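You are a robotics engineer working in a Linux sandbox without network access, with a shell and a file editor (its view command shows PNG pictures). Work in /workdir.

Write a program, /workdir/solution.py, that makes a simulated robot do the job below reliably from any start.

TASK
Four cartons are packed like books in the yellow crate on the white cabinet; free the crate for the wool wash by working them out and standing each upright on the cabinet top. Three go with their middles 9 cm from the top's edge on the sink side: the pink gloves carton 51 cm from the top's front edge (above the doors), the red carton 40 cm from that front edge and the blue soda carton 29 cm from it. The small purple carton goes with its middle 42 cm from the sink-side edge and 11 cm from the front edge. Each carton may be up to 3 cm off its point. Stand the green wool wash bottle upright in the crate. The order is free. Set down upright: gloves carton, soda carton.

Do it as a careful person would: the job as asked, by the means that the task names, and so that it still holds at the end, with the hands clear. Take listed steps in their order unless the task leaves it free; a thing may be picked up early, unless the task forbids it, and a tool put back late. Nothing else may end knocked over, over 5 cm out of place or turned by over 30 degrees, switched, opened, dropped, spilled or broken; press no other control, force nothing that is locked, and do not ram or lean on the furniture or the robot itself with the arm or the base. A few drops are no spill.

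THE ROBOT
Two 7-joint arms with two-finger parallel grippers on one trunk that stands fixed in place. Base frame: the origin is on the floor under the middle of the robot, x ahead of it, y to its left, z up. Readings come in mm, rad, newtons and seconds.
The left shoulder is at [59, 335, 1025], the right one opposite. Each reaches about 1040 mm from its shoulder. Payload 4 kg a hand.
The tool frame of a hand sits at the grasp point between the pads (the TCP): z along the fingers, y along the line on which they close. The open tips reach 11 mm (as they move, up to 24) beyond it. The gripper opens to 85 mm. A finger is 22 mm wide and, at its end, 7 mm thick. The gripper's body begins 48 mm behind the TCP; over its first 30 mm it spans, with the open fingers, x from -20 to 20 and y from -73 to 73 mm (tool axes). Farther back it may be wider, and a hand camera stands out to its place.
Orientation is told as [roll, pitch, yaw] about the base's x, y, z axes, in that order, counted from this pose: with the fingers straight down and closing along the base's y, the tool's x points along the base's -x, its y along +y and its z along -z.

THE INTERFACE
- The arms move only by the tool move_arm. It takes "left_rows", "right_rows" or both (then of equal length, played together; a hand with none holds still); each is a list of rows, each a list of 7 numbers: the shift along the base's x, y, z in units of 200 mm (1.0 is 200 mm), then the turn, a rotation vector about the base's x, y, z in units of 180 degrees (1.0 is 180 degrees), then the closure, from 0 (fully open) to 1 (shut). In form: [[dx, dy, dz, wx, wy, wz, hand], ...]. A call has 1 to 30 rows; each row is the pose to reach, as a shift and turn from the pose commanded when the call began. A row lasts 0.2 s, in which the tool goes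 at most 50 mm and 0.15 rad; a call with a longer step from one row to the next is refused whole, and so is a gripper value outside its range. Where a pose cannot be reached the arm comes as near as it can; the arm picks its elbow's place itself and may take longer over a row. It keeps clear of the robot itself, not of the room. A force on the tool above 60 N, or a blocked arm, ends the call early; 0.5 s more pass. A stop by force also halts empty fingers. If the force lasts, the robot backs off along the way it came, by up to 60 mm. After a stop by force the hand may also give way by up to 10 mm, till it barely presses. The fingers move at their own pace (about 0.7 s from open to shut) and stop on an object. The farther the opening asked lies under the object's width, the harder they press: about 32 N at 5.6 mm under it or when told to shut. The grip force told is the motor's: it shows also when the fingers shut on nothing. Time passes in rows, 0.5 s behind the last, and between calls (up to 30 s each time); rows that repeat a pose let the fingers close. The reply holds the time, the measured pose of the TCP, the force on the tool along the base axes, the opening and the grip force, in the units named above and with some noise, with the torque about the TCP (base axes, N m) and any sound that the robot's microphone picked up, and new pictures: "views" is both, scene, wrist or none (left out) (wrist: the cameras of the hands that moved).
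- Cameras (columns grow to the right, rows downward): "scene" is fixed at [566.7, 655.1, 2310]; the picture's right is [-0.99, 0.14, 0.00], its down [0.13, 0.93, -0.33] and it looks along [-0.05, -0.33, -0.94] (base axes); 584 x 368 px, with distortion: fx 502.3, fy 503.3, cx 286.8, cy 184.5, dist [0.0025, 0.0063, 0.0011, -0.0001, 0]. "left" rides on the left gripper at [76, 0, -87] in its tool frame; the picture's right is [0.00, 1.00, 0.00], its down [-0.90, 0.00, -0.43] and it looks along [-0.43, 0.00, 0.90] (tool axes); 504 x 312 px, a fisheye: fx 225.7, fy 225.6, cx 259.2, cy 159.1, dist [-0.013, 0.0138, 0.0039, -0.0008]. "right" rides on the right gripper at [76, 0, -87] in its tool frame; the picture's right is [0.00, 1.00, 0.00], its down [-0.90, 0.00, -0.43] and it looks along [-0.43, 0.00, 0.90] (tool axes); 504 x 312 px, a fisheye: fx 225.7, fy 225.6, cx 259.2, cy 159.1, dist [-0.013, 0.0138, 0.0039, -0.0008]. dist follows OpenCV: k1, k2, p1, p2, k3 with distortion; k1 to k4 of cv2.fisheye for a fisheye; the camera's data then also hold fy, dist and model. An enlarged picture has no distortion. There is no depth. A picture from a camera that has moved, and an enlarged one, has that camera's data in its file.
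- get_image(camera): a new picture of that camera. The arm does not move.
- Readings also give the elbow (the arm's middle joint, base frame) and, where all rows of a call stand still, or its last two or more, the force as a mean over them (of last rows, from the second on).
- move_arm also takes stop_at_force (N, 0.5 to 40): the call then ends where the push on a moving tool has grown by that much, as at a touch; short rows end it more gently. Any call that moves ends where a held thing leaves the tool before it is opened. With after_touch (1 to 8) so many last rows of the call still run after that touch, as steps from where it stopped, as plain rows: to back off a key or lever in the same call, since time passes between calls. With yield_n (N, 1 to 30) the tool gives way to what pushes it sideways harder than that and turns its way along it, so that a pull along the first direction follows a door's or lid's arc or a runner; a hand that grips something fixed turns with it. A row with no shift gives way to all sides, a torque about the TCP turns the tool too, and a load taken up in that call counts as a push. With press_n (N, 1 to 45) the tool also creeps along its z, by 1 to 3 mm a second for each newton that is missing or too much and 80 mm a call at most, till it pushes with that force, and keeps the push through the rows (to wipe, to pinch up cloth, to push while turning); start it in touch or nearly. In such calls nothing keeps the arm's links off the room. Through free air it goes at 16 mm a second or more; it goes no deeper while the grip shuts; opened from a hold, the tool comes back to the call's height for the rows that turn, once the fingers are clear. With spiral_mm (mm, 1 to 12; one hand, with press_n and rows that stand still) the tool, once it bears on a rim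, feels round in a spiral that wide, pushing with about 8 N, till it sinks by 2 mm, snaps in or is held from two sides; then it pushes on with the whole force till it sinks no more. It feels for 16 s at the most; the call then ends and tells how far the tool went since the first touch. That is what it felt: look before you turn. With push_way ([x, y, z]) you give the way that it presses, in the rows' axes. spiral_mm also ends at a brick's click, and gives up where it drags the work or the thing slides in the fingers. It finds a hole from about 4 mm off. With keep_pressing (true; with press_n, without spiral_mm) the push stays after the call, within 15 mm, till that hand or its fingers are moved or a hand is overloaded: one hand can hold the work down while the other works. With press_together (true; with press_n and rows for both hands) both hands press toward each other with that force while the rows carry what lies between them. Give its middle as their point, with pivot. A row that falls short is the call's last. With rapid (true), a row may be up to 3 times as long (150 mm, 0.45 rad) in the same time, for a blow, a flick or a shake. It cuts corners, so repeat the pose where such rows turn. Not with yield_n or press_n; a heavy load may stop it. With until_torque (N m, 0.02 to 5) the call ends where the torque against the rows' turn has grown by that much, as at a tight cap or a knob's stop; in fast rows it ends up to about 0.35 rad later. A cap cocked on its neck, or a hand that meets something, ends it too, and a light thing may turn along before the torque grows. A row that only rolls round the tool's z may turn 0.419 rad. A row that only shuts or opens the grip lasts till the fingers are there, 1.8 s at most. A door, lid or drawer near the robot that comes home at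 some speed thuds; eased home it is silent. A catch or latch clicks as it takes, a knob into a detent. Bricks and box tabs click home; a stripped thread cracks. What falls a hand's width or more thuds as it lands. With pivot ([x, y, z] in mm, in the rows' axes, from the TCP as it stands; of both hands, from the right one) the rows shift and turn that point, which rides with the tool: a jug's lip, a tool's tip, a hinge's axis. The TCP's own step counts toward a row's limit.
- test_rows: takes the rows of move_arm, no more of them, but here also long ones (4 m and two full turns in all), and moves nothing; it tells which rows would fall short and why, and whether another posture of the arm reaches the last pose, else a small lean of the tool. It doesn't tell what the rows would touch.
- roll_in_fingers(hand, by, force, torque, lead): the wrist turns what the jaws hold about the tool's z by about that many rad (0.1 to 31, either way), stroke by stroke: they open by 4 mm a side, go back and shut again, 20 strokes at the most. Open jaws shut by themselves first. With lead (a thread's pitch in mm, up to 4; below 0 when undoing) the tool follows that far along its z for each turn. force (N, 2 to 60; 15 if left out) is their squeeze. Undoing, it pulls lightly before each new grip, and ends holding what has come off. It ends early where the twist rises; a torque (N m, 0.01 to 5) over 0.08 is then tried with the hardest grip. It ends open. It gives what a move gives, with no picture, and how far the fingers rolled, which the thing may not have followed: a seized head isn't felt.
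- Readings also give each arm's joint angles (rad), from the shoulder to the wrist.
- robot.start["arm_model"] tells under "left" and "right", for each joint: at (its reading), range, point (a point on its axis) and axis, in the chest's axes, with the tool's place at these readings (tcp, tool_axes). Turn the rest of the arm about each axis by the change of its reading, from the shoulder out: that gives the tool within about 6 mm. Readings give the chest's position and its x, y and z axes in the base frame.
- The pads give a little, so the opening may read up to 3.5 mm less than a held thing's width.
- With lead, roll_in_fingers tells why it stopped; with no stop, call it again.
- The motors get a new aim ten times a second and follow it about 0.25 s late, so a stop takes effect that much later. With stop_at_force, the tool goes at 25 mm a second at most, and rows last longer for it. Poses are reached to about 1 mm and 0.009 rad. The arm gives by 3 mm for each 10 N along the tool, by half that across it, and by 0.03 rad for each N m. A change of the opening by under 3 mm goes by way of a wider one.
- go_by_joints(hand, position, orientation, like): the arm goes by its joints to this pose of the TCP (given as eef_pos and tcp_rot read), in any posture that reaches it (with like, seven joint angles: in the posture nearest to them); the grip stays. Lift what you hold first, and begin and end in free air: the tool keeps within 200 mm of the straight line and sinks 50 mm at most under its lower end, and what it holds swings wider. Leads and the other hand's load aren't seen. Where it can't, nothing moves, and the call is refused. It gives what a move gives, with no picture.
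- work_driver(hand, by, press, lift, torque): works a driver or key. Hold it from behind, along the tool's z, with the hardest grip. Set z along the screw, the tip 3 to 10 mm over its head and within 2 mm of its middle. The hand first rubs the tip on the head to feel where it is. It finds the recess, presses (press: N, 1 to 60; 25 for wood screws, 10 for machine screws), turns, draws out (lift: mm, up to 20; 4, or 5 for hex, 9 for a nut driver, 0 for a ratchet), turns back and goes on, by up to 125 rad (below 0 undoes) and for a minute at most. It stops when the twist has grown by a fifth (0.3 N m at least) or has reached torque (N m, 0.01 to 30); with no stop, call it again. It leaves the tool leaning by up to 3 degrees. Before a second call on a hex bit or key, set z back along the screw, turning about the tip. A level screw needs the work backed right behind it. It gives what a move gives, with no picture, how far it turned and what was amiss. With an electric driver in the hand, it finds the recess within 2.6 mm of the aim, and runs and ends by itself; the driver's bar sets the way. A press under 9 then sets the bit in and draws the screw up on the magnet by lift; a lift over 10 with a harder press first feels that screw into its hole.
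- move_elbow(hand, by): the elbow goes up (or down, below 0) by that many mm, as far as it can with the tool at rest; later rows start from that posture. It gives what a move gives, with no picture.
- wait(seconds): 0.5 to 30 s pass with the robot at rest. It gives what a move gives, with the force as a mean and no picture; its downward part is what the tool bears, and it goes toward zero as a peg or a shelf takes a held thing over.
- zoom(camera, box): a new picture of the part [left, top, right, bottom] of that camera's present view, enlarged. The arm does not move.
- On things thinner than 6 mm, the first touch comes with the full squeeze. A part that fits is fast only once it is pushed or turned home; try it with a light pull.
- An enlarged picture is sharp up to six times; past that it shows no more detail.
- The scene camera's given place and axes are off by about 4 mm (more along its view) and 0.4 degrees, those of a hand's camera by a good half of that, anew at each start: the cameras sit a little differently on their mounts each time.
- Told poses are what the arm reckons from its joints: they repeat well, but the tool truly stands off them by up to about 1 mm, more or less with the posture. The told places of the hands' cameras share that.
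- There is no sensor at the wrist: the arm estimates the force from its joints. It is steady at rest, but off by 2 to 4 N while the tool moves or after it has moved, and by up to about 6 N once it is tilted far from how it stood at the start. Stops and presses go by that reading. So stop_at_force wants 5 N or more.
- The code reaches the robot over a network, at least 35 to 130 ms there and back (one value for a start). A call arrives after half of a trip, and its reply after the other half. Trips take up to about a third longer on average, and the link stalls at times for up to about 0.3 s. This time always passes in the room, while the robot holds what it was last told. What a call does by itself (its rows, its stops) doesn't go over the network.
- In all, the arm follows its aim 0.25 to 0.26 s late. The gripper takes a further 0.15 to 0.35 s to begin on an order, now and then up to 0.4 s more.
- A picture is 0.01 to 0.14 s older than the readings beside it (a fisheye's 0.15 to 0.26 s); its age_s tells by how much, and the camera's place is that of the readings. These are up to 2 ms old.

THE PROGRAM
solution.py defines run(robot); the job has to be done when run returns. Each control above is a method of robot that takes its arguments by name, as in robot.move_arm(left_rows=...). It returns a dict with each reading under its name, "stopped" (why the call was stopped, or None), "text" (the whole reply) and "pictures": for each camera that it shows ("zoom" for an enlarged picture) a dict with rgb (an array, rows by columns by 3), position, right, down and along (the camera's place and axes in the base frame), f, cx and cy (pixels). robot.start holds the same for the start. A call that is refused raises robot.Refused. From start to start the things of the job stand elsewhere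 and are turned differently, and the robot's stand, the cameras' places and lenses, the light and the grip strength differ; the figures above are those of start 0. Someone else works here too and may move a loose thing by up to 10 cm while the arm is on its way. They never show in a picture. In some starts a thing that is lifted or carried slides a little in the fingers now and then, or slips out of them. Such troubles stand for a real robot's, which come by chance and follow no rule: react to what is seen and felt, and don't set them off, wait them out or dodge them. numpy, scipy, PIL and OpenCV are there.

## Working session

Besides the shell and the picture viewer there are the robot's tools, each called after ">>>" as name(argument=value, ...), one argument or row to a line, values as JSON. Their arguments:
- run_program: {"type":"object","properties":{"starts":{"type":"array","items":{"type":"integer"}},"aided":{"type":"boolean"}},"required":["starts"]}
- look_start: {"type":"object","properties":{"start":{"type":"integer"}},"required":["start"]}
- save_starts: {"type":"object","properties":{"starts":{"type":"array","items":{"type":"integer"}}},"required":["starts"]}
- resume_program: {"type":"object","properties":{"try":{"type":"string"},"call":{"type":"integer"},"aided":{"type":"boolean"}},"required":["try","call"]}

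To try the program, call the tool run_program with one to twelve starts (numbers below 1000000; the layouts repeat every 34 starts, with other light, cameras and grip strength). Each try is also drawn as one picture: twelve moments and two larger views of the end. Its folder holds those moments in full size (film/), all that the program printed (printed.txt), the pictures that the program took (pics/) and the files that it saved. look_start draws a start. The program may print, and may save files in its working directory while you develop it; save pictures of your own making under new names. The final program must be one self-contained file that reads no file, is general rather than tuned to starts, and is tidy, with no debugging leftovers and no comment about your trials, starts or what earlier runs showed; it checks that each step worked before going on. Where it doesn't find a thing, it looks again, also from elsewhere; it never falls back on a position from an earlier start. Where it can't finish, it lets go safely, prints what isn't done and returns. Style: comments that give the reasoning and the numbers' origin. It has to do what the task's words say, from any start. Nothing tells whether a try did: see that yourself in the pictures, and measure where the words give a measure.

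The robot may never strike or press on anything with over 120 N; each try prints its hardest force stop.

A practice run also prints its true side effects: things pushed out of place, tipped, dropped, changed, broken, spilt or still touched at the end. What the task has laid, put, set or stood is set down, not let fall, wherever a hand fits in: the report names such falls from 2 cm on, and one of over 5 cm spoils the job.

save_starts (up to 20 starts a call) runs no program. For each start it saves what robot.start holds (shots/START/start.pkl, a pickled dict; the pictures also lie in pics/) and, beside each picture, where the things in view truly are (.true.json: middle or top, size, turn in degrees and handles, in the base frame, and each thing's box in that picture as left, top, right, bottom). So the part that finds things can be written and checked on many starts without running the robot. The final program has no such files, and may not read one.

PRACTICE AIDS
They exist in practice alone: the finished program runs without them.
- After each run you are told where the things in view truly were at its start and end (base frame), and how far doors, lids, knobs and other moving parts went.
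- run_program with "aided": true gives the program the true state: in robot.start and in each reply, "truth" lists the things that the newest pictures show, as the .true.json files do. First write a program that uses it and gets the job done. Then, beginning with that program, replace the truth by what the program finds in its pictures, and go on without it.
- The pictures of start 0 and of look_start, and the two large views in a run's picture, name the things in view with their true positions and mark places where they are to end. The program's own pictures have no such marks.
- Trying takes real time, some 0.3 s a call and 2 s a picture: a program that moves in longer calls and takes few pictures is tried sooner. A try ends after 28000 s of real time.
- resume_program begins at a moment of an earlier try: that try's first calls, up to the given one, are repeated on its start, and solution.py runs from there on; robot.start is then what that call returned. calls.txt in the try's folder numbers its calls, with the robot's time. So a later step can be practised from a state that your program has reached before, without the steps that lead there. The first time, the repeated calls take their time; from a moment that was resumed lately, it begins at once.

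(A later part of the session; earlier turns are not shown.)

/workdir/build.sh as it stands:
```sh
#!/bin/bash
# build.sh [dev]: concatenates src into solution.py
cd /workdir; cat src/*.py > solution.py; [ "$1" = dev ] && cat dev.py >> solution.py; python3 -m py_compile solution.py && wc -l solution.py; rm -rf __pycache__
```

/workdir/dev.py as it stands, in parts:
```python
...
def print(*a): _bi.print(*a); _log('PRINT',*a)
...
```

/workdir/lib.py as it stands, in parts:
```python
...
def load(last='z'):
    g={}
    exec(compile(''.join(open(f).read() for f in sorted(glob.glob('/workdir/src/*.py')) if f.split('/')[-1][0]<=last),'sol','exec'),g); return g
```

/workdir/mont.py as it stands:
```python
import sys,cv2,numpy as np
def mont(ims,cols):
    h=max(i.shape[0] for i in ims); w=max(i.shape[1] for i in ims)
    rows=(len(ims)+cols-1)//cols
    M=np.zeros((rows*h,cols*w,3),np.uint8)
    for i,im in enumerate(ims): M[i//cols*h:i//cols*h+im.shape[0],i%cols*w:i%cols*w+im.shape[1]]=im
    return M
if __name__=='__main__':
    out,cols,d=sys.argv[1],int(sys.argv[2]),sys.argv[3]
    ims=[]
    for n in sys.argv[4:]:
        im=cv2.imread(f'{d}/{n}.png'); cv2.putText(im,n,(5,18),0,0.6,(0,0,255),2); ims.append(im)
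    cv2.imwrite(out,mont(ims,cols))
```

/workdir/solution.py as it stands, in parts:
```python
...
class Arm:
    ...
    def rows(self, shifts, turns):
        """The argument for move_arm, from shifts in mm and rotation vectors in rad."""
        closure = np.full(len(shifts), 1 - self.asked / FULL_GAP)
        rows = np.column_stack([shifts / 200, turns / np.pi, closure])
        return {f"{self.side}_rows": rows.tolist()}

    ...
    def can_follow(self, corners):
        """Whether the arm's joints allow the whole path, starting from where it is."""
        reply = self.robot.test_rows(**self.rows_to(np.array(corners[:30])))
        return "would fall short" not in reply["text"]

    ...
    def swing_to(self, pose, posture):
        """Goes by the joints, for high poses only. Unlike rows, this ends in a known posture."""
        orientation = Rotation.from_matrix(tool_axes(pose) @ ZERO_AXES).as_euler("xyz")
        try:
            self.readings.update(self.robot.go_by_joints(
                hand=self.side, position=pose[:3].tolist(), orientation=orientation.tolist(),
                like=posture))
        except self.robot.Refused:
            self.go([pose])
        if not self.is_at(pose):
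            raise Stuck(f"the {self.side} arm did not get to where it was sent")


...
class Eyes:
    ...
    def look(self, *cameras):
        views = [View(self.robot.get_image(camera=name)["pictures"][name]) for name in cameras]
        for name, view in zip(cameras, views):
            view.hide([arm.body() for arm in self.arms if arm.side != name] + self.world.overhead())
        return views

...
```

>>> run_program(
  starts=[287,288,289,290,291,292,293,294,295,296,297],
)

```text
start 287: the program ran to its end; ended at 416 s after 251 calls; force stops 0; side effects: none; picture: runs/031_start287/film.png
truly, at the start (base frame, mm): gloves box middle [468.0, -141.0, 964.0], turned 0.0 degrees; white cabinet top top [670.0, 100.0, 870.0], turned -90.0 degrees; colour catcher box middle [468.0, -97.0, 949.0], turned 0.0 degrees; washing soda box middle [493.0, -37.0, 959.0], turned 0.0 degrees; moth sachet box middle [468.0, -185.0, 944.0], turned 0.0 degrees; wool wash bottle middle [933.0, 18.0, 993.0], turned 20.0 degrees; ammonia bottle cap middle [660.0, 5.0, 1179.0], turned -49.0 degrees; ammonia bottle middle [660.0, 5.0, 1028.0], turned -49.0 degrees; can crate middle [468.0, -130.0, 915.0], turned -90.0 degrees; bleach jug cap middle [735.0, 104.0, 1227.0], turned -35.0 degrees; bleach jug middle [736.0, 103.0, 1053.0], turned -35.0 degrees
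truly, at the end (base frame, mm): gloves box middle [881.0, -207.0, 960.0], turned 8.0 degrees; white cabinet top top [670.0, 100.0, 870.0], turned -90.0 degrees; colour catcher box middle [722.0, -85.0, 945.0], turned 10.0 degrees; washing soda box middle [661.0, -210.0, 955.0], turned 62.0 degrees; moth sachet box middle [479.0, 122.0, 940.0], turned 48.0 degrees; wool wash bottle middle [466.0, -127.0, 997.0], turned -11.0 degrees; wool wash bottle cap middle [470.0, -128.0, 1132.0], turned -11.0 degrees
truly, parts that move: hot tap turns from 0 (shut) to 120 (open) degrees: 0 at the start, 0 to 0 on the way, 0 at the end; gas cock turns from 90 (shut) to 0 (open) degrees: -0 at the start, -0 to -0 on the way, -0 at the end; washer wall switch turns from -7 (shut) to 7 (open) degrees: 7 at the start, 7 to 7 on the way, 7 at the end; cold tap turns from 0 (shut) to 120 (open) degrees: 0 at the start, 0 to 0 on the way, 0 at the end
Trouble: the pink gloves carton slipped out of the fingers.
Trouble: the red carton slipped out of the fingers.
Trouble: no clear way to move the red carton.
Trouble: no clear way to move the red carton.
Trouble: no clear way to move the red carton.
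Trouble: no clear way to move the red carton.
Trouble: no clear way to move the red carton.
Not done: red carton.

start 288: the program ran to its end; ended at 237 s after 153 calls; force stops 0; side effects: none; picture: runs/031_start288/film.png
truly, at the start (base frame, mm): gloves box middle [452.0, -91.0, 964.0], turned 0.0 degrees; white cabinet top top [670.0, 150.0, 870.0], turned -90.0 degrees; colour catcher box middle [452.0, -47.0, 949.0], turned 0.0 degrees; washing soda box middle [452.0, 5.0, 959.0], turned 0.0 degrees; moth sachet box middle [452.0, -135.0, 944.0], turned 0.0 degrees; wool wash bottle middle [910.0, 95.0, 993.0], turned 126.0 degrees; ammonia bottle cap middle [644.0, 55.0, 1179.0], turned -49.0 degrees; ammonia bottle middle [644.0, 55.0, 1028.0], turned -49.0 degrees; bleach jug cap middle [719.0, 154.0, 1227.0], turned -35.0 degrees; can crate middle [452.0, -80.0, 915.0], turned -90.0 degrees; bleach jug middle [720.0, 153.0, 1053.0], turned -35.0 degrees
truly, at the end (base frame, mm): gloves box middle [878.0, -160.0, 960.0], turned 11.0 degrees; colour catcher box middle [777.0, -159.0, 945.0], turned 64.0 degrees; washing soda box middle [660.0, -160.0, 955.0], turned 66.0 degrees; moth sachet box middle [479.0, 170.0, 940.0], turned 50.0 degrees; wool wash bottle middle [460.0, -84.0, 997.0], turned 82.0 degrees; wool wash bottle cap middle [461.0, -79.0, 1132.0], turned 82.0 degrees; bleach jug cap middle [719.0, 154.0, 1227.0], turned -35.0 degrees
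truly, parts that move: hot tap turns from 0 (shut) to 120 (open) degrees: 0 at the start, 0 to 0 on the way, 0 at the end; gas cock turns from 90 (shut) to 0 (open) degrees: -0 at the start, -0 to -0 on the way, -0 at the end; washer wall switch turns from -7 (shut) to 7 (open) degrees: 7 at the start, 7 to 7 on the way, 7 at the end; cold tap turns from 0 (shut) to 120 (open) degrees: 0 at the start, 0 to 0 on the way, 0 at the end
Done: the cartons stand at their points and the wool wash in the crate.

start 289: the program ran to its end; ended at 267 s after 180 calls; force stops 0; side effects: none; picture: runs/031_start289/film.png
truly, at the start (base frame, mm): gloves box middle [440.0, -92.0, 964.0], turned 0.0 degrees; white cabinet top top [620.0, 100.0, 870.0], turned -90.0 degrees; colour catcher box middle [440.0, -48.0, 949.0], turned 0.0 degrees; washing soda box middle [421.0, 18.0, 959.0], turned 0.0 degrees; moth sachet box middle [440.0, -136.0, 944.0], turned 0.0 degrees; wool wash bottle middle [817.0, -33.0, 993.0], turned 30.0 degrees; ammonia bottle cap middle [632.0, 54.0, 1179.0], turned -49.0 degrees; ammonia bottle middle [632.0, 54.0, 1028.0], turned -49.0 degrees; can crate middle [440.0, -81.0, 915.0], turned -90.0 degrees; bleach jug cap middle [707.0, 153.0, 1227.0], turned -35.0 degrees; bleach jug middle [708.0, 152.0, 1053.0], turned -35.0 degrees
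truly, at the end (base frame, mm): gloves box middle [824.0, -208.0, 960.0], turned 9.0 degrees; white cabinet top top [620.0, 100.0, 870.0], turned -90.0 degrees; colour catcher box middle [716.0, -215.0, 945.0], turned 71.0 degrees; washing soda box middle [605.0, -209.0, 955.0], turned 63.0 degrees; moth sachet box middle [424.0, 123.0, 940.0], turned 21.0 degrees; wool wash bottle middle [437.0, -73.0, 997.0], turned 22.0 degrees; bleach jug cap middle [707.0, 153.0, 1227.0], turned -35.0 degrees; ammonia bottle cap middle [632.0, 54.0, 1179.0], turned -49.0 degrees; wool wash bottle cap middle [441.0, -71.0, 1132.0], turned 22.0 degrees
truly, parts that move: hot tap turns from 0 (shut) to 120 (open) degrees: 0 at the start, 0 to 0 on the way, 0 at the end; gas cock turns from 90 (shut) to 0 (open) degrees: -0 at the start, -0 to -0 on the way, -0 at the end; washer wall switch turns from -7 (shut) to 7 (open) degrees: 7 at the start, 7 to 7 on the way, 7 at the end; cold tap turns from 0 (shut) to 120 (open) degrees: 0 at the start, 0 to 0 on the way, 0 at the end
Trouble: the red carton has slid in the fingers.
Done: the cartons stand at their points and the wool wash in the crate.

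start 290: the program ran to its end; ended at 251 s after 154 calls; force stops 0; side effects: none; picture: runs/031_start290/film.png
truly, at the start (base frame, mm): gloves box middle [490.0, -73.0, 964.0], turned 0.0 degrees; white cabinet top top [670.0, 100.0, 870.0], turned -90.0 degrees; colour catcher box middle [490.0, -29.0, 949.0], turned 0.0 degrees; washing soda box middle [490.0, 23.0, 959.0], turned 0.0 degrees; moth sachet box middle [490.0, -117.0, 944.0], turned 0.0 degrees; wool wash bottle middle [839.0, -96.0, 993.0], turned 25.0 degrees; ammonia bottle cap middle [682.0, 73.0, 1179.0], turned -49.0 degrees; can crate middle [490.0, -62.0, 915.0], turned -90.0 degrees; ammonia bottle middle [682.0, 73.0, 1028.0], turned -49.0 degrees; bleach jug cap middle [757.0, 172.0, 1227.0], turned -35.0 degrees; bleach jug middle [758.0, 171.0, 1053.0], turned -35.0 degrees
truly, at the end (base frame, mm): gloves box middle [879.0, -207.0, 960.0], turned 28.0 degrees; white cabinet top top [670.0, 100.0, 870.0], turned -90.0 degrees; colour catcher box middle [770.0, -215.0, 945.0], turned 70.0 degrees; washing soda box middle [661.0, -207.0, 955.0], turned 61.0 degrees; moth sachet box middle [481.0, 131.0, 940.0], turned 18.0 degrees; wool wash bottle middle [487.0, -59.0, 997.0], turned 19.0 degrees
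truly, parts that move: hot tap turns from 0 (shut) to 120 (open) degrees: 0 at the start, 0 to 0 on the way, 0 at the end; gas cock turns from 90 (shut) to 0 (open) degrees: -0 at the start, -0 to -0 on the way, -0 at the end; washer wall switch turns from -7 (shut) to 7 (open) degrees: 7 at the start, 7 to 7 on the way, 7 at the end; cold tap turns from 0 (shut) to 120 (open) degrees: 0 at the start, 0 to 0 on the way, 0 at the end
Done: the cartons stand at their points and the wool wash in the crate.

start 291: the program ran to its end; ended at 244 s after 156 calls; force stops 0; side effects: none; picture: runs/031_start291/film.png
truly, at the start (base frame, mm): gloves box middle [440.0, 43.0, 964.0], turned 0.0 degrees; white cabinet top top [620.0, 200.0, 870.0], turned -90.0 degrees; colour catcher box middle [440.0, 87.0, 949.0], turned 0.0 degrees; washing soda box middle [440.0, 139.0, 959.0], turned 0.0 degrees; moth sachet box middle [440.0, -1.0, 944.0], turned 0.0 degrees; wool wash bottle middle [858.0, 90.0, 993.0], turned 180.0 degrees; ammonia bottle cap middle [632.0, 189.0, 1179.0], turned -49.0 degrees; can crate middle [440.0, 54.0, 915.0], turned -90.0 degrees; ammonia bottle middle [632.0, 189.0, 1028.0], turned -49.0 degrees; bleach jug cap middle [707.0, 288.0, 1227.0], turned -35.0 degrees; bleach jug middle [708.0, 287.0, 1053.0], turned -35.0 degrees
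truly, at the end (base frame, mm): gloves box middle [830.0, -105.0, 960.0], turned 17.0 degrees; white cabinet top top [620.0, 200.0, 870.0], turned -90.0 degrees; colour catcher box middle [719.0, -108.0, 945.0], turned 69.0 degrees; washing soda box middle [610.0, -101.0, 955.0], turned 63.0 degrees; moth sachet box middle [430.0, 232.0, 940.0], turned -7.0 degrees; wool wash bottle middle [444.0, 55.0, 997.0], turned 164.0 degrees; can crate top [440.0, 56.0, 874.0], turned -90.0 degrees; ammonia bottle cap middle [632.0, 189.0, 1179.0], turned -49.0 degrees; bleach jug cap middle [707.0, 288.0, 1227.0], turned -35.0 degrees; wool wash bottle cap middle [440.0, 56.0, 1132.0], turned 164.0 degrees
truly, parts that move: hot tap turns from 0 (shut) to 120 (open) degrees: 0 at the start, 0 to 0 on the way, 0 at the end; gas cock turns from 90 (shut) to 0 (open) degrees: -0 at the start, -0 to -0 on the way, -0 at the end; washer wall switch turns from -7 (shut) to 7 (open) degrees: 7 at the start, 7 to 7 on the way, 7 at the end; cold tap turns from 0 (shut) to 120 (open) degrees: 0 at the start, 0 to 0 on the way, 0 at the end
Done: the cartons stand at their points and the wool wash in the crate.

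start 292: the program ran to its end; ended at 359 s after 236 calls; force stops 0; side effects: none; picture: runs/031_start292/film.png
truly, at the start (base frame, mm): gloves box middle [490.0, -114.0, 964.0], turned 0.0 degrees; white cabinet top top [670.0, 100.0, 870.0], turned -90.0 degrees; colour catcher box middle [490.0, -70.0, 949.0], turned 0.0 degrees; washing soda box middle [514.0, -10.0, 959.0], turned 0.0 degrees; moth sachet box middle [490.0, -158.0, 944.0], turned 0.0 degrees; wool wash bottle middle [849.0, -90.0, 993.0], turned 1.0 degrees; ammonia bottle cap middle [682.0, 32.0, 1179.0], turned -49.0 degrees; can crate middle [490.0, -103.0, 915.0], turned -90.0 degrees; ammonia bottle middle [682.0, 32.0, 1028.0], turned -49.0 degrees; bleach jug cap middle [757.0, 131.0, 1227.0], turned -35.0 degrees; bleach jug middle [758.0, 130.0, 1053.0], turned -35.0 degrees
truly, at the end (base frame, mm): gloves box middle [878.0, -205.0, 960.0], turned 19.0 degrees; white cabinet top top [670.0, 100.0, 870.0], turned -90.0 degrees; colour catcher box middle [775.0, -208.0, 945.0], turned 61.0 degrees; washing soda box middle [658.0, -207.0, 955.0], turned 72.0 degrees; moth sachet box middle [478.0, 123.0, 940.0], turned 48.0 degrees; wool wash bottle middle [490.0, -98.0, 997.0], turned -7.0 degrees
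truly, parts that move: hot tap turns from 0 (shut) to 120 (open) degrees: 0 at the start, 0 to 0 on the way, 0 at the end; gas cock turns from 90 (shut) to 0 (open) degrees: -0 at the start, -0 to -0 on the way, -0 at the end; washer wall switch turns from -7 (shut) to 7 (open) degrees: 7 at the start, 7 to 7 on the way, 7 at the end; cold tap turns from 0 (shut) to 120 (open) degrees: 0 at the start, 0 to 0 on the way, 0 at the end
Trouble: the blue soda carton slipped out of the fingers.
Trouble: the blue soda carton slipped out of the fingers.
Trouble: the red carton has slid in the fingers.
Done: the cartons stand at their points and the wool wash in the crate.

start 293: the program ran to its end; ended at 252 s after 157 calls; force stops 0; side effects: none; picture: runs/031_start293/film.png
truly, at the start (base frame, mm): gloves box middle [440.0, -91.0, 964.0], turned 0.0 degrees; white cabinet top top [620.0, 100.0, 870.0], turned -90.0 degrees; colour catcher box middle [440.0, -47.0, 949.0], turned 0.0 degrees; washing soda box middle [440.0, 5.0, 959.0], turned 0.0 degrees; moth sachet box middle [440.0, -135.0, 944.0], turned 0.0 degrees; wool wash bottle middle [896.0, -13.0, 993.0], turned 69.0 degrees; ammonia bottle cap middle [632.0, 55.0, 1179.0], turned -49.0 degrees; can crate middle [440.0, -80.0, 915.0], turned -90.0 degrees; ammonia bottle middle [632.0, 55.0, 1028.0], turned -49.0 degrees; bleach jug cap middle [707.0, 154.0, 1227.0], turned -35.0 degrees; bleach jug middle [708.0, 153.0, 1053.0], turned -35.0 degrees
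truly, at the end (base frame, mm): gloves box middle [827.0, -212.0, 960.0], turned 9.0 degrees; white cabinet top top [620.0, 100.0, 870.0], turned -90.0 degrees; colour catcher box middle [726.0, -212.0, 945.0], turned 71.0 degrees; washing soda box middle [611.0, -213.0, 955.0], turned 62.0 degrees; moth sachet box middle [429.0, 119.0, 940.0], turned 31.0 degrees; wool wash bottle middle [441.0, -89.0, 997.0], turned 55.0 degrees; bleach jug cap middle [707.0, 154.0, 1227.0], turned -35.0 degrees; ammonia bottle cap middle [632.0, 55.0, 1179.0], turned -49.0 degrees
truly, parts that move: hot tap turns from 0 (shut) to 120 (open) degrees: 0 at the start, 0 to 0 on the way, 0 at the end; gas cock turns from 90 (shut) to 0 (open) degrees: -0 at the start, -0 to -0 on the way, -0 at the end; washer wall switch turns from -7 (shut) to 7 (open) degrees: 7 at the start, 7 to 7 on the way, 7 at the end; cold tap turns from 0 (shut) to 120 (open) degrees: 0 at the start, 0 to 0 on the way, 0 at the end
Done: the cartons stand at their points and the wool wash in the crate.

start 294: the program ran to its end; ended at 135 s after 84 calls; force stops 0; side effects: gloves box tipped; picture: runs/031_start294/film.png
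truly, at the start (base frame, mm): gloves box middle [458.0, -41.0, 964.0], turned 0.0 degrees; white cabinet top top [670.0, 200.0, 870.0], turned -90.0 degrees; colour catcher box middle [458.0, 3.0, 949.0], turned 0.0 degrees; washing soda box middle [479.0, 65.0, 959.0], turned 0.0 degrees; moth sachet box middle [458.0, -85.0, 944.0], turned 0.0 degrees; wool wash bottle middle [896.0, 65.0, 993.0], turned -88.0 degrees; ammonia bottle cap middle [650.0, 105.0, 1179.0], turned -49.0 degrees; can crate middle [458.0, -30.0, 915.0], turned -90.0 degrees; ammonia bottle middle [650.0, 105.0, 1028.0], turned -49.0 degrees; bleach jug cap middle [725.0, 204.0, 1227.0], turned -35.0 degrees; bleach jug middle [726.0, 203.0, 1053.0], turned -35.0 degrees
truly, at the end (base frame, mm): gloves box middle [891.0, -100.0, 890.0], turned 19.0 degrees; colour catcher box middle [458.0, 3.0, 949.0], turned 0.0 degrees; washing soda box middle [479.0, 65.0, 959.0], turned 0.0 degrees; moth sachet box middle [458.0, -87.0, 944.0], turned -1.0 degrees; wool wash bottle middle [896.0, 65.0, 993.0], turned -88.0 degrees; ammonia bottle cap middle [650.0, 105.0, 1179.0], turned -49.0 degrees; bleach jug cap middle [725.0, 204.0, 1227.0], turned -35.0 degrees; ammonia bottle middle [650.0, 105.0, 1028.0], turned -49.0 degrees; bleach jug middle [726.0, 203.0, 1053.0], turned -35.0 degrees
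truly, parts that move: hot tap turns from 0 (shut) to 120 (open) degrees: 0 at the start, 0 to 0 on the way, 0 at the end; gas cock turns from 90 (shut) to 0 (open) degrees: -0 at the start, -0 to -0 on the way, -0 at the end; washer wall switch turns from -7 (shut) to 7 (open) degrees: 7 at the start, 7 to 7 on the way, 7 at the end; cold tap turns from 0 (shut) to 120 (open) degrees: 0 at the start, 0 to 0 on the way, 0 at the end
Trouble: the pink gloves carton slipped out of the fingers.
Trouble: the pink gloves carton seems to have tipped over.
Stopped: the pink gloves carton is not seen standing anywhere.
Not done: pink gloves carton, blue soda carton, red carton, purple carton, wool wash bottle.

start 295: the program ran to its end; ended at 280 s after 186 calls; force stops 0; side effects: none; picture: runs/031_start295/film.png
truly, at the start (base frame, mm): gloves box middle [396.0, -141.0, 964.0], turned 0.0 degrees; white cabinet top top [620.0, 100.0, 870.0], turned -90.0 degrees; colour catcher box middle [396.0, -97.0, 949.0], turned 0.0 degrees; washing soda box middle [375.0, -31.0, 959.0], turned 0.0 degrees; moth sachet box middle [396.0, -185.0, 944.0], turned 0.0 degrees; wool wash bottle middle [871.0, -7.0, 993.0], turned -110.0 degrees; ammonia bottle cap middle [588.0, 5.0, 1179.0], turned -49.0 degrees; ammonia bottle middle [588.0, 5.0, 1028.0], turned -49.0 degrees; bleach jug cap middle [663.0, 104.0, 1227.0], turned -35.0 degrees; can crate middle [396.0, -130.0, 915.0], turned -90.0 degrees; bleach jug middle [664.0, 103.0, 1053.0], turned -35.0 degrees
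truly, at the end (base frame, mm): gloves box middle [827.0, -206.0, 960.0], turned 10.0 degrees; colour catcher box middle [718.0, -212.0, 945.0], turned 71.0 degrees; washing soda box middle [609.0, -204.0, 955.0], turned 64.0 degrees; moth sachet box middle [427.0, 125.0, 940.0], turned 51.0 degrees; wool wash bottle middle [398.0, -123.0, 997.0], turned -126.0 degrees; can crate top [396.0, -112.0, 874.0], turned -90.0 degrees; bleach jug cap middle [663.0, 104.0, 1227.0], turned -35.0 degrees; wool wash bottle cap middle [396.0, -127.0, 1132.0], turned -126.0 degrees; ammonia bottle cap middle [588.0, 5.0, 1179.0], turned -49.0 degrees
truly, parts that move: hot tap turns from 0 (shut) to 120 (open) degrees: 0 at the start, 0 to 0 on the way, 0 at the end; gas cock turns from 90 (shut) to 0 (open) degrees: -0 at the start, -0 to -0 on the way, -0 at the end; washer wall switch turns from -7 (shut) to 7 (open) degrees: 7 at the start, 7 to 7 on the way, 7 at the end; cold tap turns from 0 (shut) to 120 (open) degrees: 0 at the start, 0 to 0 on the way, 0 at the end
Trouble: the blue soda carton has slid in the fingers.
Done: the cartons stand at their points and the wool wash in the crate.

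start 296: the program ran to its end; ended at 239 s after 155 calls; force stops 0; side effects: none; picture: runs/031_start296/film.png
truly, at the start (base frame, mm): gloves box middle [440.0, -53.0, 964.0], turned 0.0 degrees; white cabinet top top [620.0, 150.0, 870.0], turned -90.0 degrees; colour catcher box middle [440.0, -9.0, 949.0], turned 0.0 degrees; washing soda box middle [440.0, 43.0, 959.0], turned 0.0 degrees; moth sachet box middle [440.0, -97.0, 944.0], turned 0.0 degrees; wool wash bottle middle [802.0, -56.0, 993.0], turned -58.0 degrees; ammonia bottle cap middle [632.0, 93.0, 1179.0], turned -49.0 degrees; ammonia bottle middle [632.0, 93.0, 1028.0], turned -49.0 degrees; can crate middle [440.0, -42.0, 915.0], turned -90.0 degrees; bleach jug middle [708.0, 191.0, 1053.0], turned -35.0 degrees; bleach jug cap middle [707.0, 192.0, 1227.0], turned -35.0 degrees; wool wash bottle cap middle [804.0, -60.0, 1128.0], turned -58.0 degrees
truly, at the end (base frame, mm): gloves box middle [828.0, -165.0, 960.0], turned 23.0 degrees; white cabinet top top [620.0, 150.0, 870.0], turned -90.0 degrees; colour catcher box middle [717.0, -165.0, 945.0], turned 75.0 degrees; washing soda box middle [608.0, -161.0, 955.0], turned 68.0 degrees; moth sachet box middle [428.0, 171.0, 940.0], turned 54.0 degrees; wool wash bottle middle [434.0, -31.0, 997.0], turned -60.0 degrees; can crate top [440.0, -42.0, 874.0], turned -90.0 degrees; bleach jug cap middle [707.0, 192.0, 1227.0], turned -35.0 degrees; ammonia bottle cap middle [632.0, 93.0, 1179.0], turned -49.0 degrees
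truly, parts that move: hot tap turns from 0 (shut) to 120 (open) degrees: 0 at the start, 0 to 0 on the way, 0 at the end; gas cock turns from 90 (shut) to 0 (open) degrees: -0 at the start, -0 to -0 on the way, -0 at the end; cold tap turns from 0 (shut) to 120 (open) degrees: 0 at the start, 0 to 0 on the way, 0 at the end; washer wall switch turns from -7 (shut) to 7 (open) degrees: 7 at the start, 7 to 7 on the way, 7 at the end
Done: the cartons stand at their points and the wool wash in the crate.

start 297: the program ran to its end; ended at 243 s after 150 calls; force stops 0; side effects: none; picture: runs/031_start297/film.png
truly, at the start (base frame, mm): gloves box middle [440.0, -32.0, 964.0], turned 0.0 degrees; white cabinet top top [620.0, 150.0, 870.0], turned -90.0 degrees; colour catcher box middle [440.0, 12.0, 949.0], turned 0.0 degrees; washing soda box middle [440.0, 64.0, 959.0], turned 0.0 degrees; moth sachet box middle [440.0, -76.0, 944.0], turned 0.0 degrees; wool wash bottle middle [771.0, -33.0, 993.0], turned 145.0 degrees; ammonia bottle cap middle [632.0, 114.0, 1179.0], turned -49.0 degrees; can crate middle [440.0, -21.0, 915.0], turned -90.0 degrees; ammonia bottle middle [632.0, 114.0, 1028.0], turned -49.0 degrees; bleach jug cap middle [707.0, 213.0, 1227.0], turned -35.0 degrees; bleach jug middle [708.0, 212.0, 1053.0], turned -35.0 degrees; wool wash bottle cap middle [768.0, -30.0, 1128.0], turned 145.0 degrees
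truly, at the end (base frame, mm): gloves box middle [828.0, -159.0, 960.0], turned 13.0 degrees; white cabinet top top [620.0, 150.0, 870.0], turned -90.0 degrees; colour catcher box middle [719.0, -164.0, 945.0], turned 65.0 degrees; washing soda box middle [609.0, -157.0, 955.0], turned 68.0 degrees; moth sachet box middle [431.0, 171.0, 940.0], turned -24.0 degrees; wool wash bottle middle [449.0, -27.0, 997.0], turned 141.0 degrees; ammonia bottle cap middle [632.0, 114.0, 1179.0], turned -49.0 degrees; bleach jug cap middle [707.0, 213.0, 1227.0], turned -35.0 degrees; wool wash bottle cap middle [445.0, -24.0, 1132.0], turned 141.0 degrees
truly, parts that move: hot tap turns from 0 (shut) to 120 (open) degrees: 0 at the start, 0 to 0 on the way, 0 at the end; gas cock turns from 90 (shut) to 0 (open) degrees: -0 at the start, -0 to -0 on the way, -0 at the end; washer wall switch turns from -7 (shut) to 7 (open) degrees: 7 at the start, 7 to 7 on the way, 7 at the end; cold tap turns from 0 (shut) to 120 (open) degrees: 0 at the start, 0 to 0 on the way, 0 at the end
Done: the cartons stand at their points and the wool wash in the crate.
```

```bash
cd /workdir && cmp solution.py /tmp/solution_028.py && cp solution.py solution_028_backup.txt; cat runs/031_start294/calls.txt | sed 's/ s / /; s/move_arm/M/; s/get_image/I/; s/go_by_joints/J/; s/test_rows/T/' | sed -n 24,50p | paste -sd'|'; ls runs/031_start294/pics | grep png | sed 's/.png//' | sed -n 10,26p | paste -sd' '; cat t_fuzz.py
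```

```text
24 43.4 I|25 45.2 M|26 45.2 I|27 48.3 M|28 49.5 M|29 49.5 I|30 52.6 M|31 52.6 I|32 54.8 M|33 55.9 M|34 56.0 T|35 57.7 M|36 57.8 I|37 59.4 M|38 59.4 I|39 62.5 J|40 64.3 M|41 64.3 I|42 68.1 M|43 69.2 J|44 70.6 T|45 72.6 M|46 72.6 I|47 72.7 I|48 72.8 I|49 74.8 M|50 74.8 I
029_right 030_left 031_scene 033_right 037_right 039_right 045_right 047_right 051_right 057_right 058_left 059_scene 061_right 065_right 067_right 075_right 077_right
"""Random layouts from the ranges of the 34 known ones (a little wider), run through the kinematic stand-in."""
import sys; args=sys.argv[1:]; sys.argv=sys.argv[:1]
from t_fake import *
import t_fake
def make(seed):
    rng=np.random.default_rng(seed); n=int(rng.choice([i for i in range(34) if i not in(23,31)])); T=catalogue(); c0=np.append(data.corner(n),TOP)
    for k,t in data.layout(n).items(): p,y=true_pose(k,t); T[k]=T[k].at(p,about_z(wrap(y,180)))
    c=np.array([rng.choice([320,320,370,370,420]),rng.choice([-350,-300,-300,-250,-250,-250,-200,-200,-150,-50,50]),TOP],float)
    u,v=(120,rng.uniform(170,260)) if rng.random()<.7 else (rng.uniform(80,120),170)
    d=np.array([u,v,0])+c-T['crate'].place
    for k in T: T[k]=T[k].at(T[k].place+d,T[k].turn)
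    fx=[f.at(c,np.eye(3)) for f in fixtures()][1:]
    while True:
        b=T['bottle'].at(c+[rng.uniform(350,585),rng.uniform(160,420),0],about_z(rng.uniform(0,180))); pts=probe_points(b)
        if b.place[0]<955 and min(o.distance(pts).min() for o in fx+[T[k] for k in('jug','ammonia','crate')])>8: break
    T['bottle']=b; return n,c,T
def fr(s,v):
    s.world.set_top(s.c,np.eye(3)); s.things.update(s.T); return True
t_fake.FEyes.find_room=fr
for seed in eval(args[0]):
    n,c,T=make(seed); t_fake.FEyes.c,t_fake.FEyes.T=c,T
    print('seed',seed,'corner',c[:2],'crate',(T['crate'].place-c)[:2].round(),'bottle',(T['bottle'].place-c)[:2].round(),round(T['bottle'].yaw),end=' : ')
    try: go(n)
    except Exception as e: print('EXC',repr(e))
```

View /workdir/runs/031_start294/film.png

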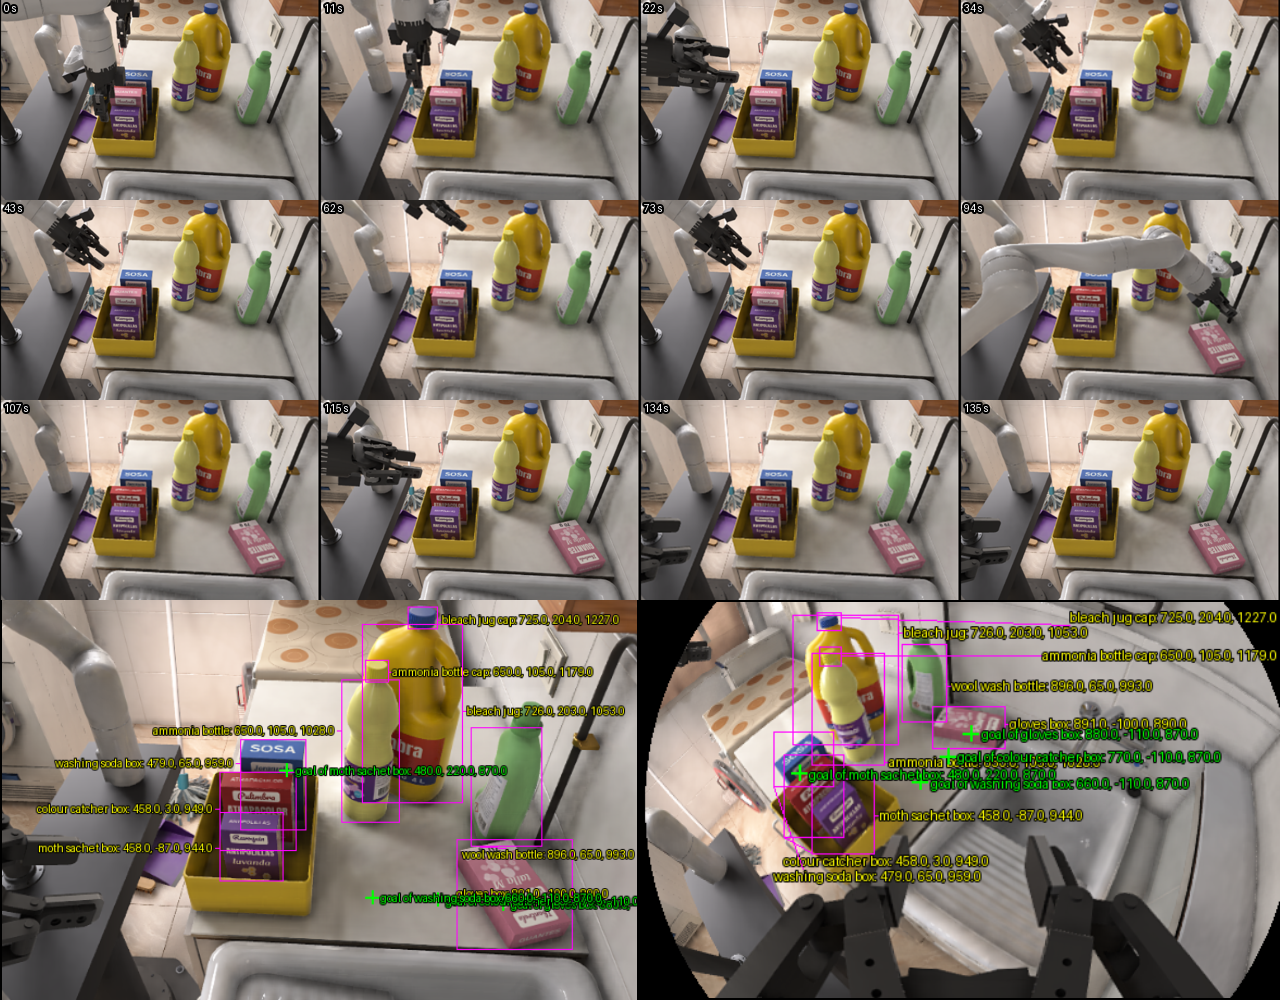

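```bash
cd /workdir && cat runs/031_start294/calls.txt | sed 's/ s / /; s/move_arm/M/; s/get_image/I/; s/go_by_joints/J/; s/test_rows/T/' | sed -n 49,70p | paste -sd'|'; ls runs/031_start294/pics | grep png | sed 's/.png//' | sed -n 22,32p | paste -sd' '; python3 - <<'E'
import json,glob,numpy as np
for f in sorted(glob.glob('/workdir/runs/031_start294/pics/0[3-7]*_right.json')):
    j=json.load(open(f)); j=j.get('camera',j)
    try:
        R=np.array([j['right'],j['down'],j['along']]).T; T=np.array([[0,1,0],[-.9,0,-.43],[-.43,0,.9]]).T; A=R@np.linalg.inv(T)
        print(f[-14:-5],np.round(np.array(j['position'])-A@[76,0,-87]),np.round(np.degrees(np.arctan2([A[0,1],A[2,0]],[-A[1,1],-A[2,2]]))))
    except Exception as e: print(f,list(j)); break
E
python3 mont.py v/m294.png 3 runs/031_start294/pics 061_right 065_right 067_right 075_right 077_right
```

```text
49 74.8 M|50 74.8 I|51 77.9 M|52 79.6 M|53 79.6 I|54 82.5 M|55 82.5 I|56 89.3 M|57 93.2 M|58 94.4 M|59 94.4 T|60 96.2 M|61 96.2 I|62 98.0 M|63 98.1 I|64 101.1 M|65 104.9 J|66 106.9 J|67 109.5 J|68 109.5 I|69 109.6 I|70 111.8 J
061_right 065_right 067_right 075_right 077_right 084_left 085_right 089_left 090_right 091_scene 095_left
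033_right [ 446.  -39. 1104.] [ 1. 45.]
037_right [ 449.  -40. 1050.] [ 1. 45.]
039_right [ 449.  -40. 1090.] [ 1. 45.]
045_right [ 448.  -41. 1262.] [ 1. 45.]
047_right [ 391.  -43. 1340.] [ 1. 45.]
051_right [ 401.  -24. 1159.] [ 0. 35.]
057_right [ 399.  -42. 1182.] [-1. 45.]
061_right [ 456.  -44. 1104.] [-1. 45.]
065_right [ 458.  -44. 1050.] [-0. 45.]
067_right [ 457.  -43. 1090.] [-0. 45.]
075_right [ 870. -106. 1140.] [16. 45.]
077_right [ 814. -122. 1217.] [16. 45.]
```

View /workdir/v/m294.png

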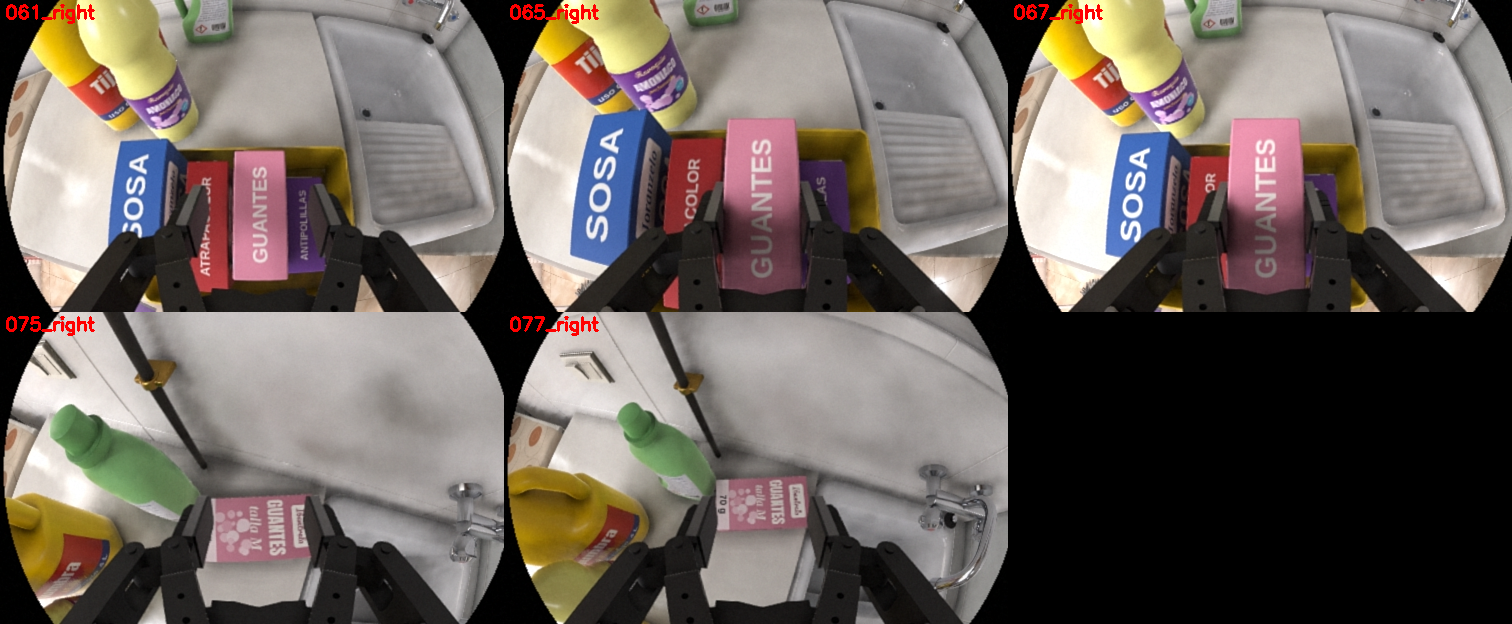

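```bash
cd /workdir && cat > solution.py <<'E'
def run(robot):
    r=robot.start
    print(r.get('stopped')); print('\n'.join(l for l in r['text'].split('\n') if not l.startswith(('left','chest')))[:700])
E
```

```text
(no output)
```

>>> resume_program(
  try="031_start294",
  call=57,
)

```text
start 294: the program ran to its end; ended at 93 s after 0 calls; force stops 0; side effects: gloves box tipped; picture: runs/032_start294/film.png
truly, at the start (base frame, mm): gloves box middle [458.0, -41.0, 964.0], turned 0.0 degrees; white cabinet top top [670.0, 200.0, 870.0], turned -90.0 degrees; colour catcher box middle [458.0, 3.0, 949.0], turned 0.0 degrees; washing soda box middle [479.0, 65.0, 959.0], turned 0.0 degrees; moth sachet box middle [458.0, -85.0, 944.0], turned 0.0 degrees; wool wash bottle middle [896.0, 65.0, 993.0], turned -88.0 degrees; ammonia bottle cap middle [650.0, 105.0, 1179.0], turned -49.0 degrees; can crate middle [458.0, -30.0, 915.0], turned -90.0 degrees; ammonia bottle middle [650.0, 105.0, 1028.0], turned -49.0 degrees; bleach jug cap middle [725.0, 204.0, 1227.0], turned -35.0 degrees; bleach jug middle [726.0, 203.0, 1053.0], turned -35.0 degrees
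truly, at the end (base frame, mm): gloves box middle [891.0, -100.0, 890.0], turned 19.0 degrees; white cabinet top top [670.0, 200.0, 870.0], turned -90.0 degrees; colour catcher box middle [458.0, 3.0, 949.0], turned 0.0 degrees; washing soda box middle [479.0, 65.0, 959.0], turned 0.0 degrees; moth sachet box middle [458.0, -87.0, 944.0], turned -1.0 degrees; wool wash bottle middle [896.0, 65.0, 993.0], turned -88.0 degrees; wool wash bottle cap middle [896.0, 61.0, 1128.0], turned -88.0 degrees; hot tap middle [909.0, -395.0, 1020.0], turned to 0.0 degrees (shut 0.0, open 120.0); ammonia bottle middle [650.0, 105.0, 1028.0], turned -49.0 degrees; bleach jug middle [726.0, 203.0, 1053.0], turned -35.0 degrees; bleach jug cap middle [725.0, 204.0, 1227.0], turned -35.0 degrees; washer wall switch middle [985.0, 311.0, 1108.0], turned to 7.0 degrees (shut -7.0, open 7.0); cold tap middle [909.0, -545.0, 1020.0], turned to 0.0 degrees (shut 0.0, open 120.0)
truly, parts that move: washer wall switch turns from -7 (shut) to 7 (open) degrees: 7 at the start, 7 to 7 on the way, 7 at the end; cold tap turns from 0 (shut) to 120 (open) degrees: 0 at the start, 0 to 0 on the way, 0 at the end; hot tap turns from 0 (shut) to 120 (open) degrees: 0 at the start, 0 to 0 on the way, 0 at the end
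stopped in row 12 (right hand): the held thing left the tool; the commanded pose is now the measured one
clock: 93.2
right_eef_pos: [870.2, -106.0, 1085.3]
right_tcp_rot: [0.006, 0.782, -2.857]
right_wrist_force: [1.4, 1.0, -1.9]
right_torque: [0.01, -0.09, -0.26]
right_finger_gap: 35.6
right_gripper_force: 0.1
right_joint angles: [0.129, 0.855, -0.408, 0.757, 0.429, 0.796, -0.173]
right_elbow: [374.0, -294.9, 1302.9]
right joints allow a turn about the tool's z of: [3.316, -3.491]
stopped in row 12 (right hand): the held thing left the tool; the commanded pose is now the measured one
```

```bash
cd /workdir && ./build.sh && cmp solution.py /tmp/solution_028.py
```

```text
1646 solution.py
```

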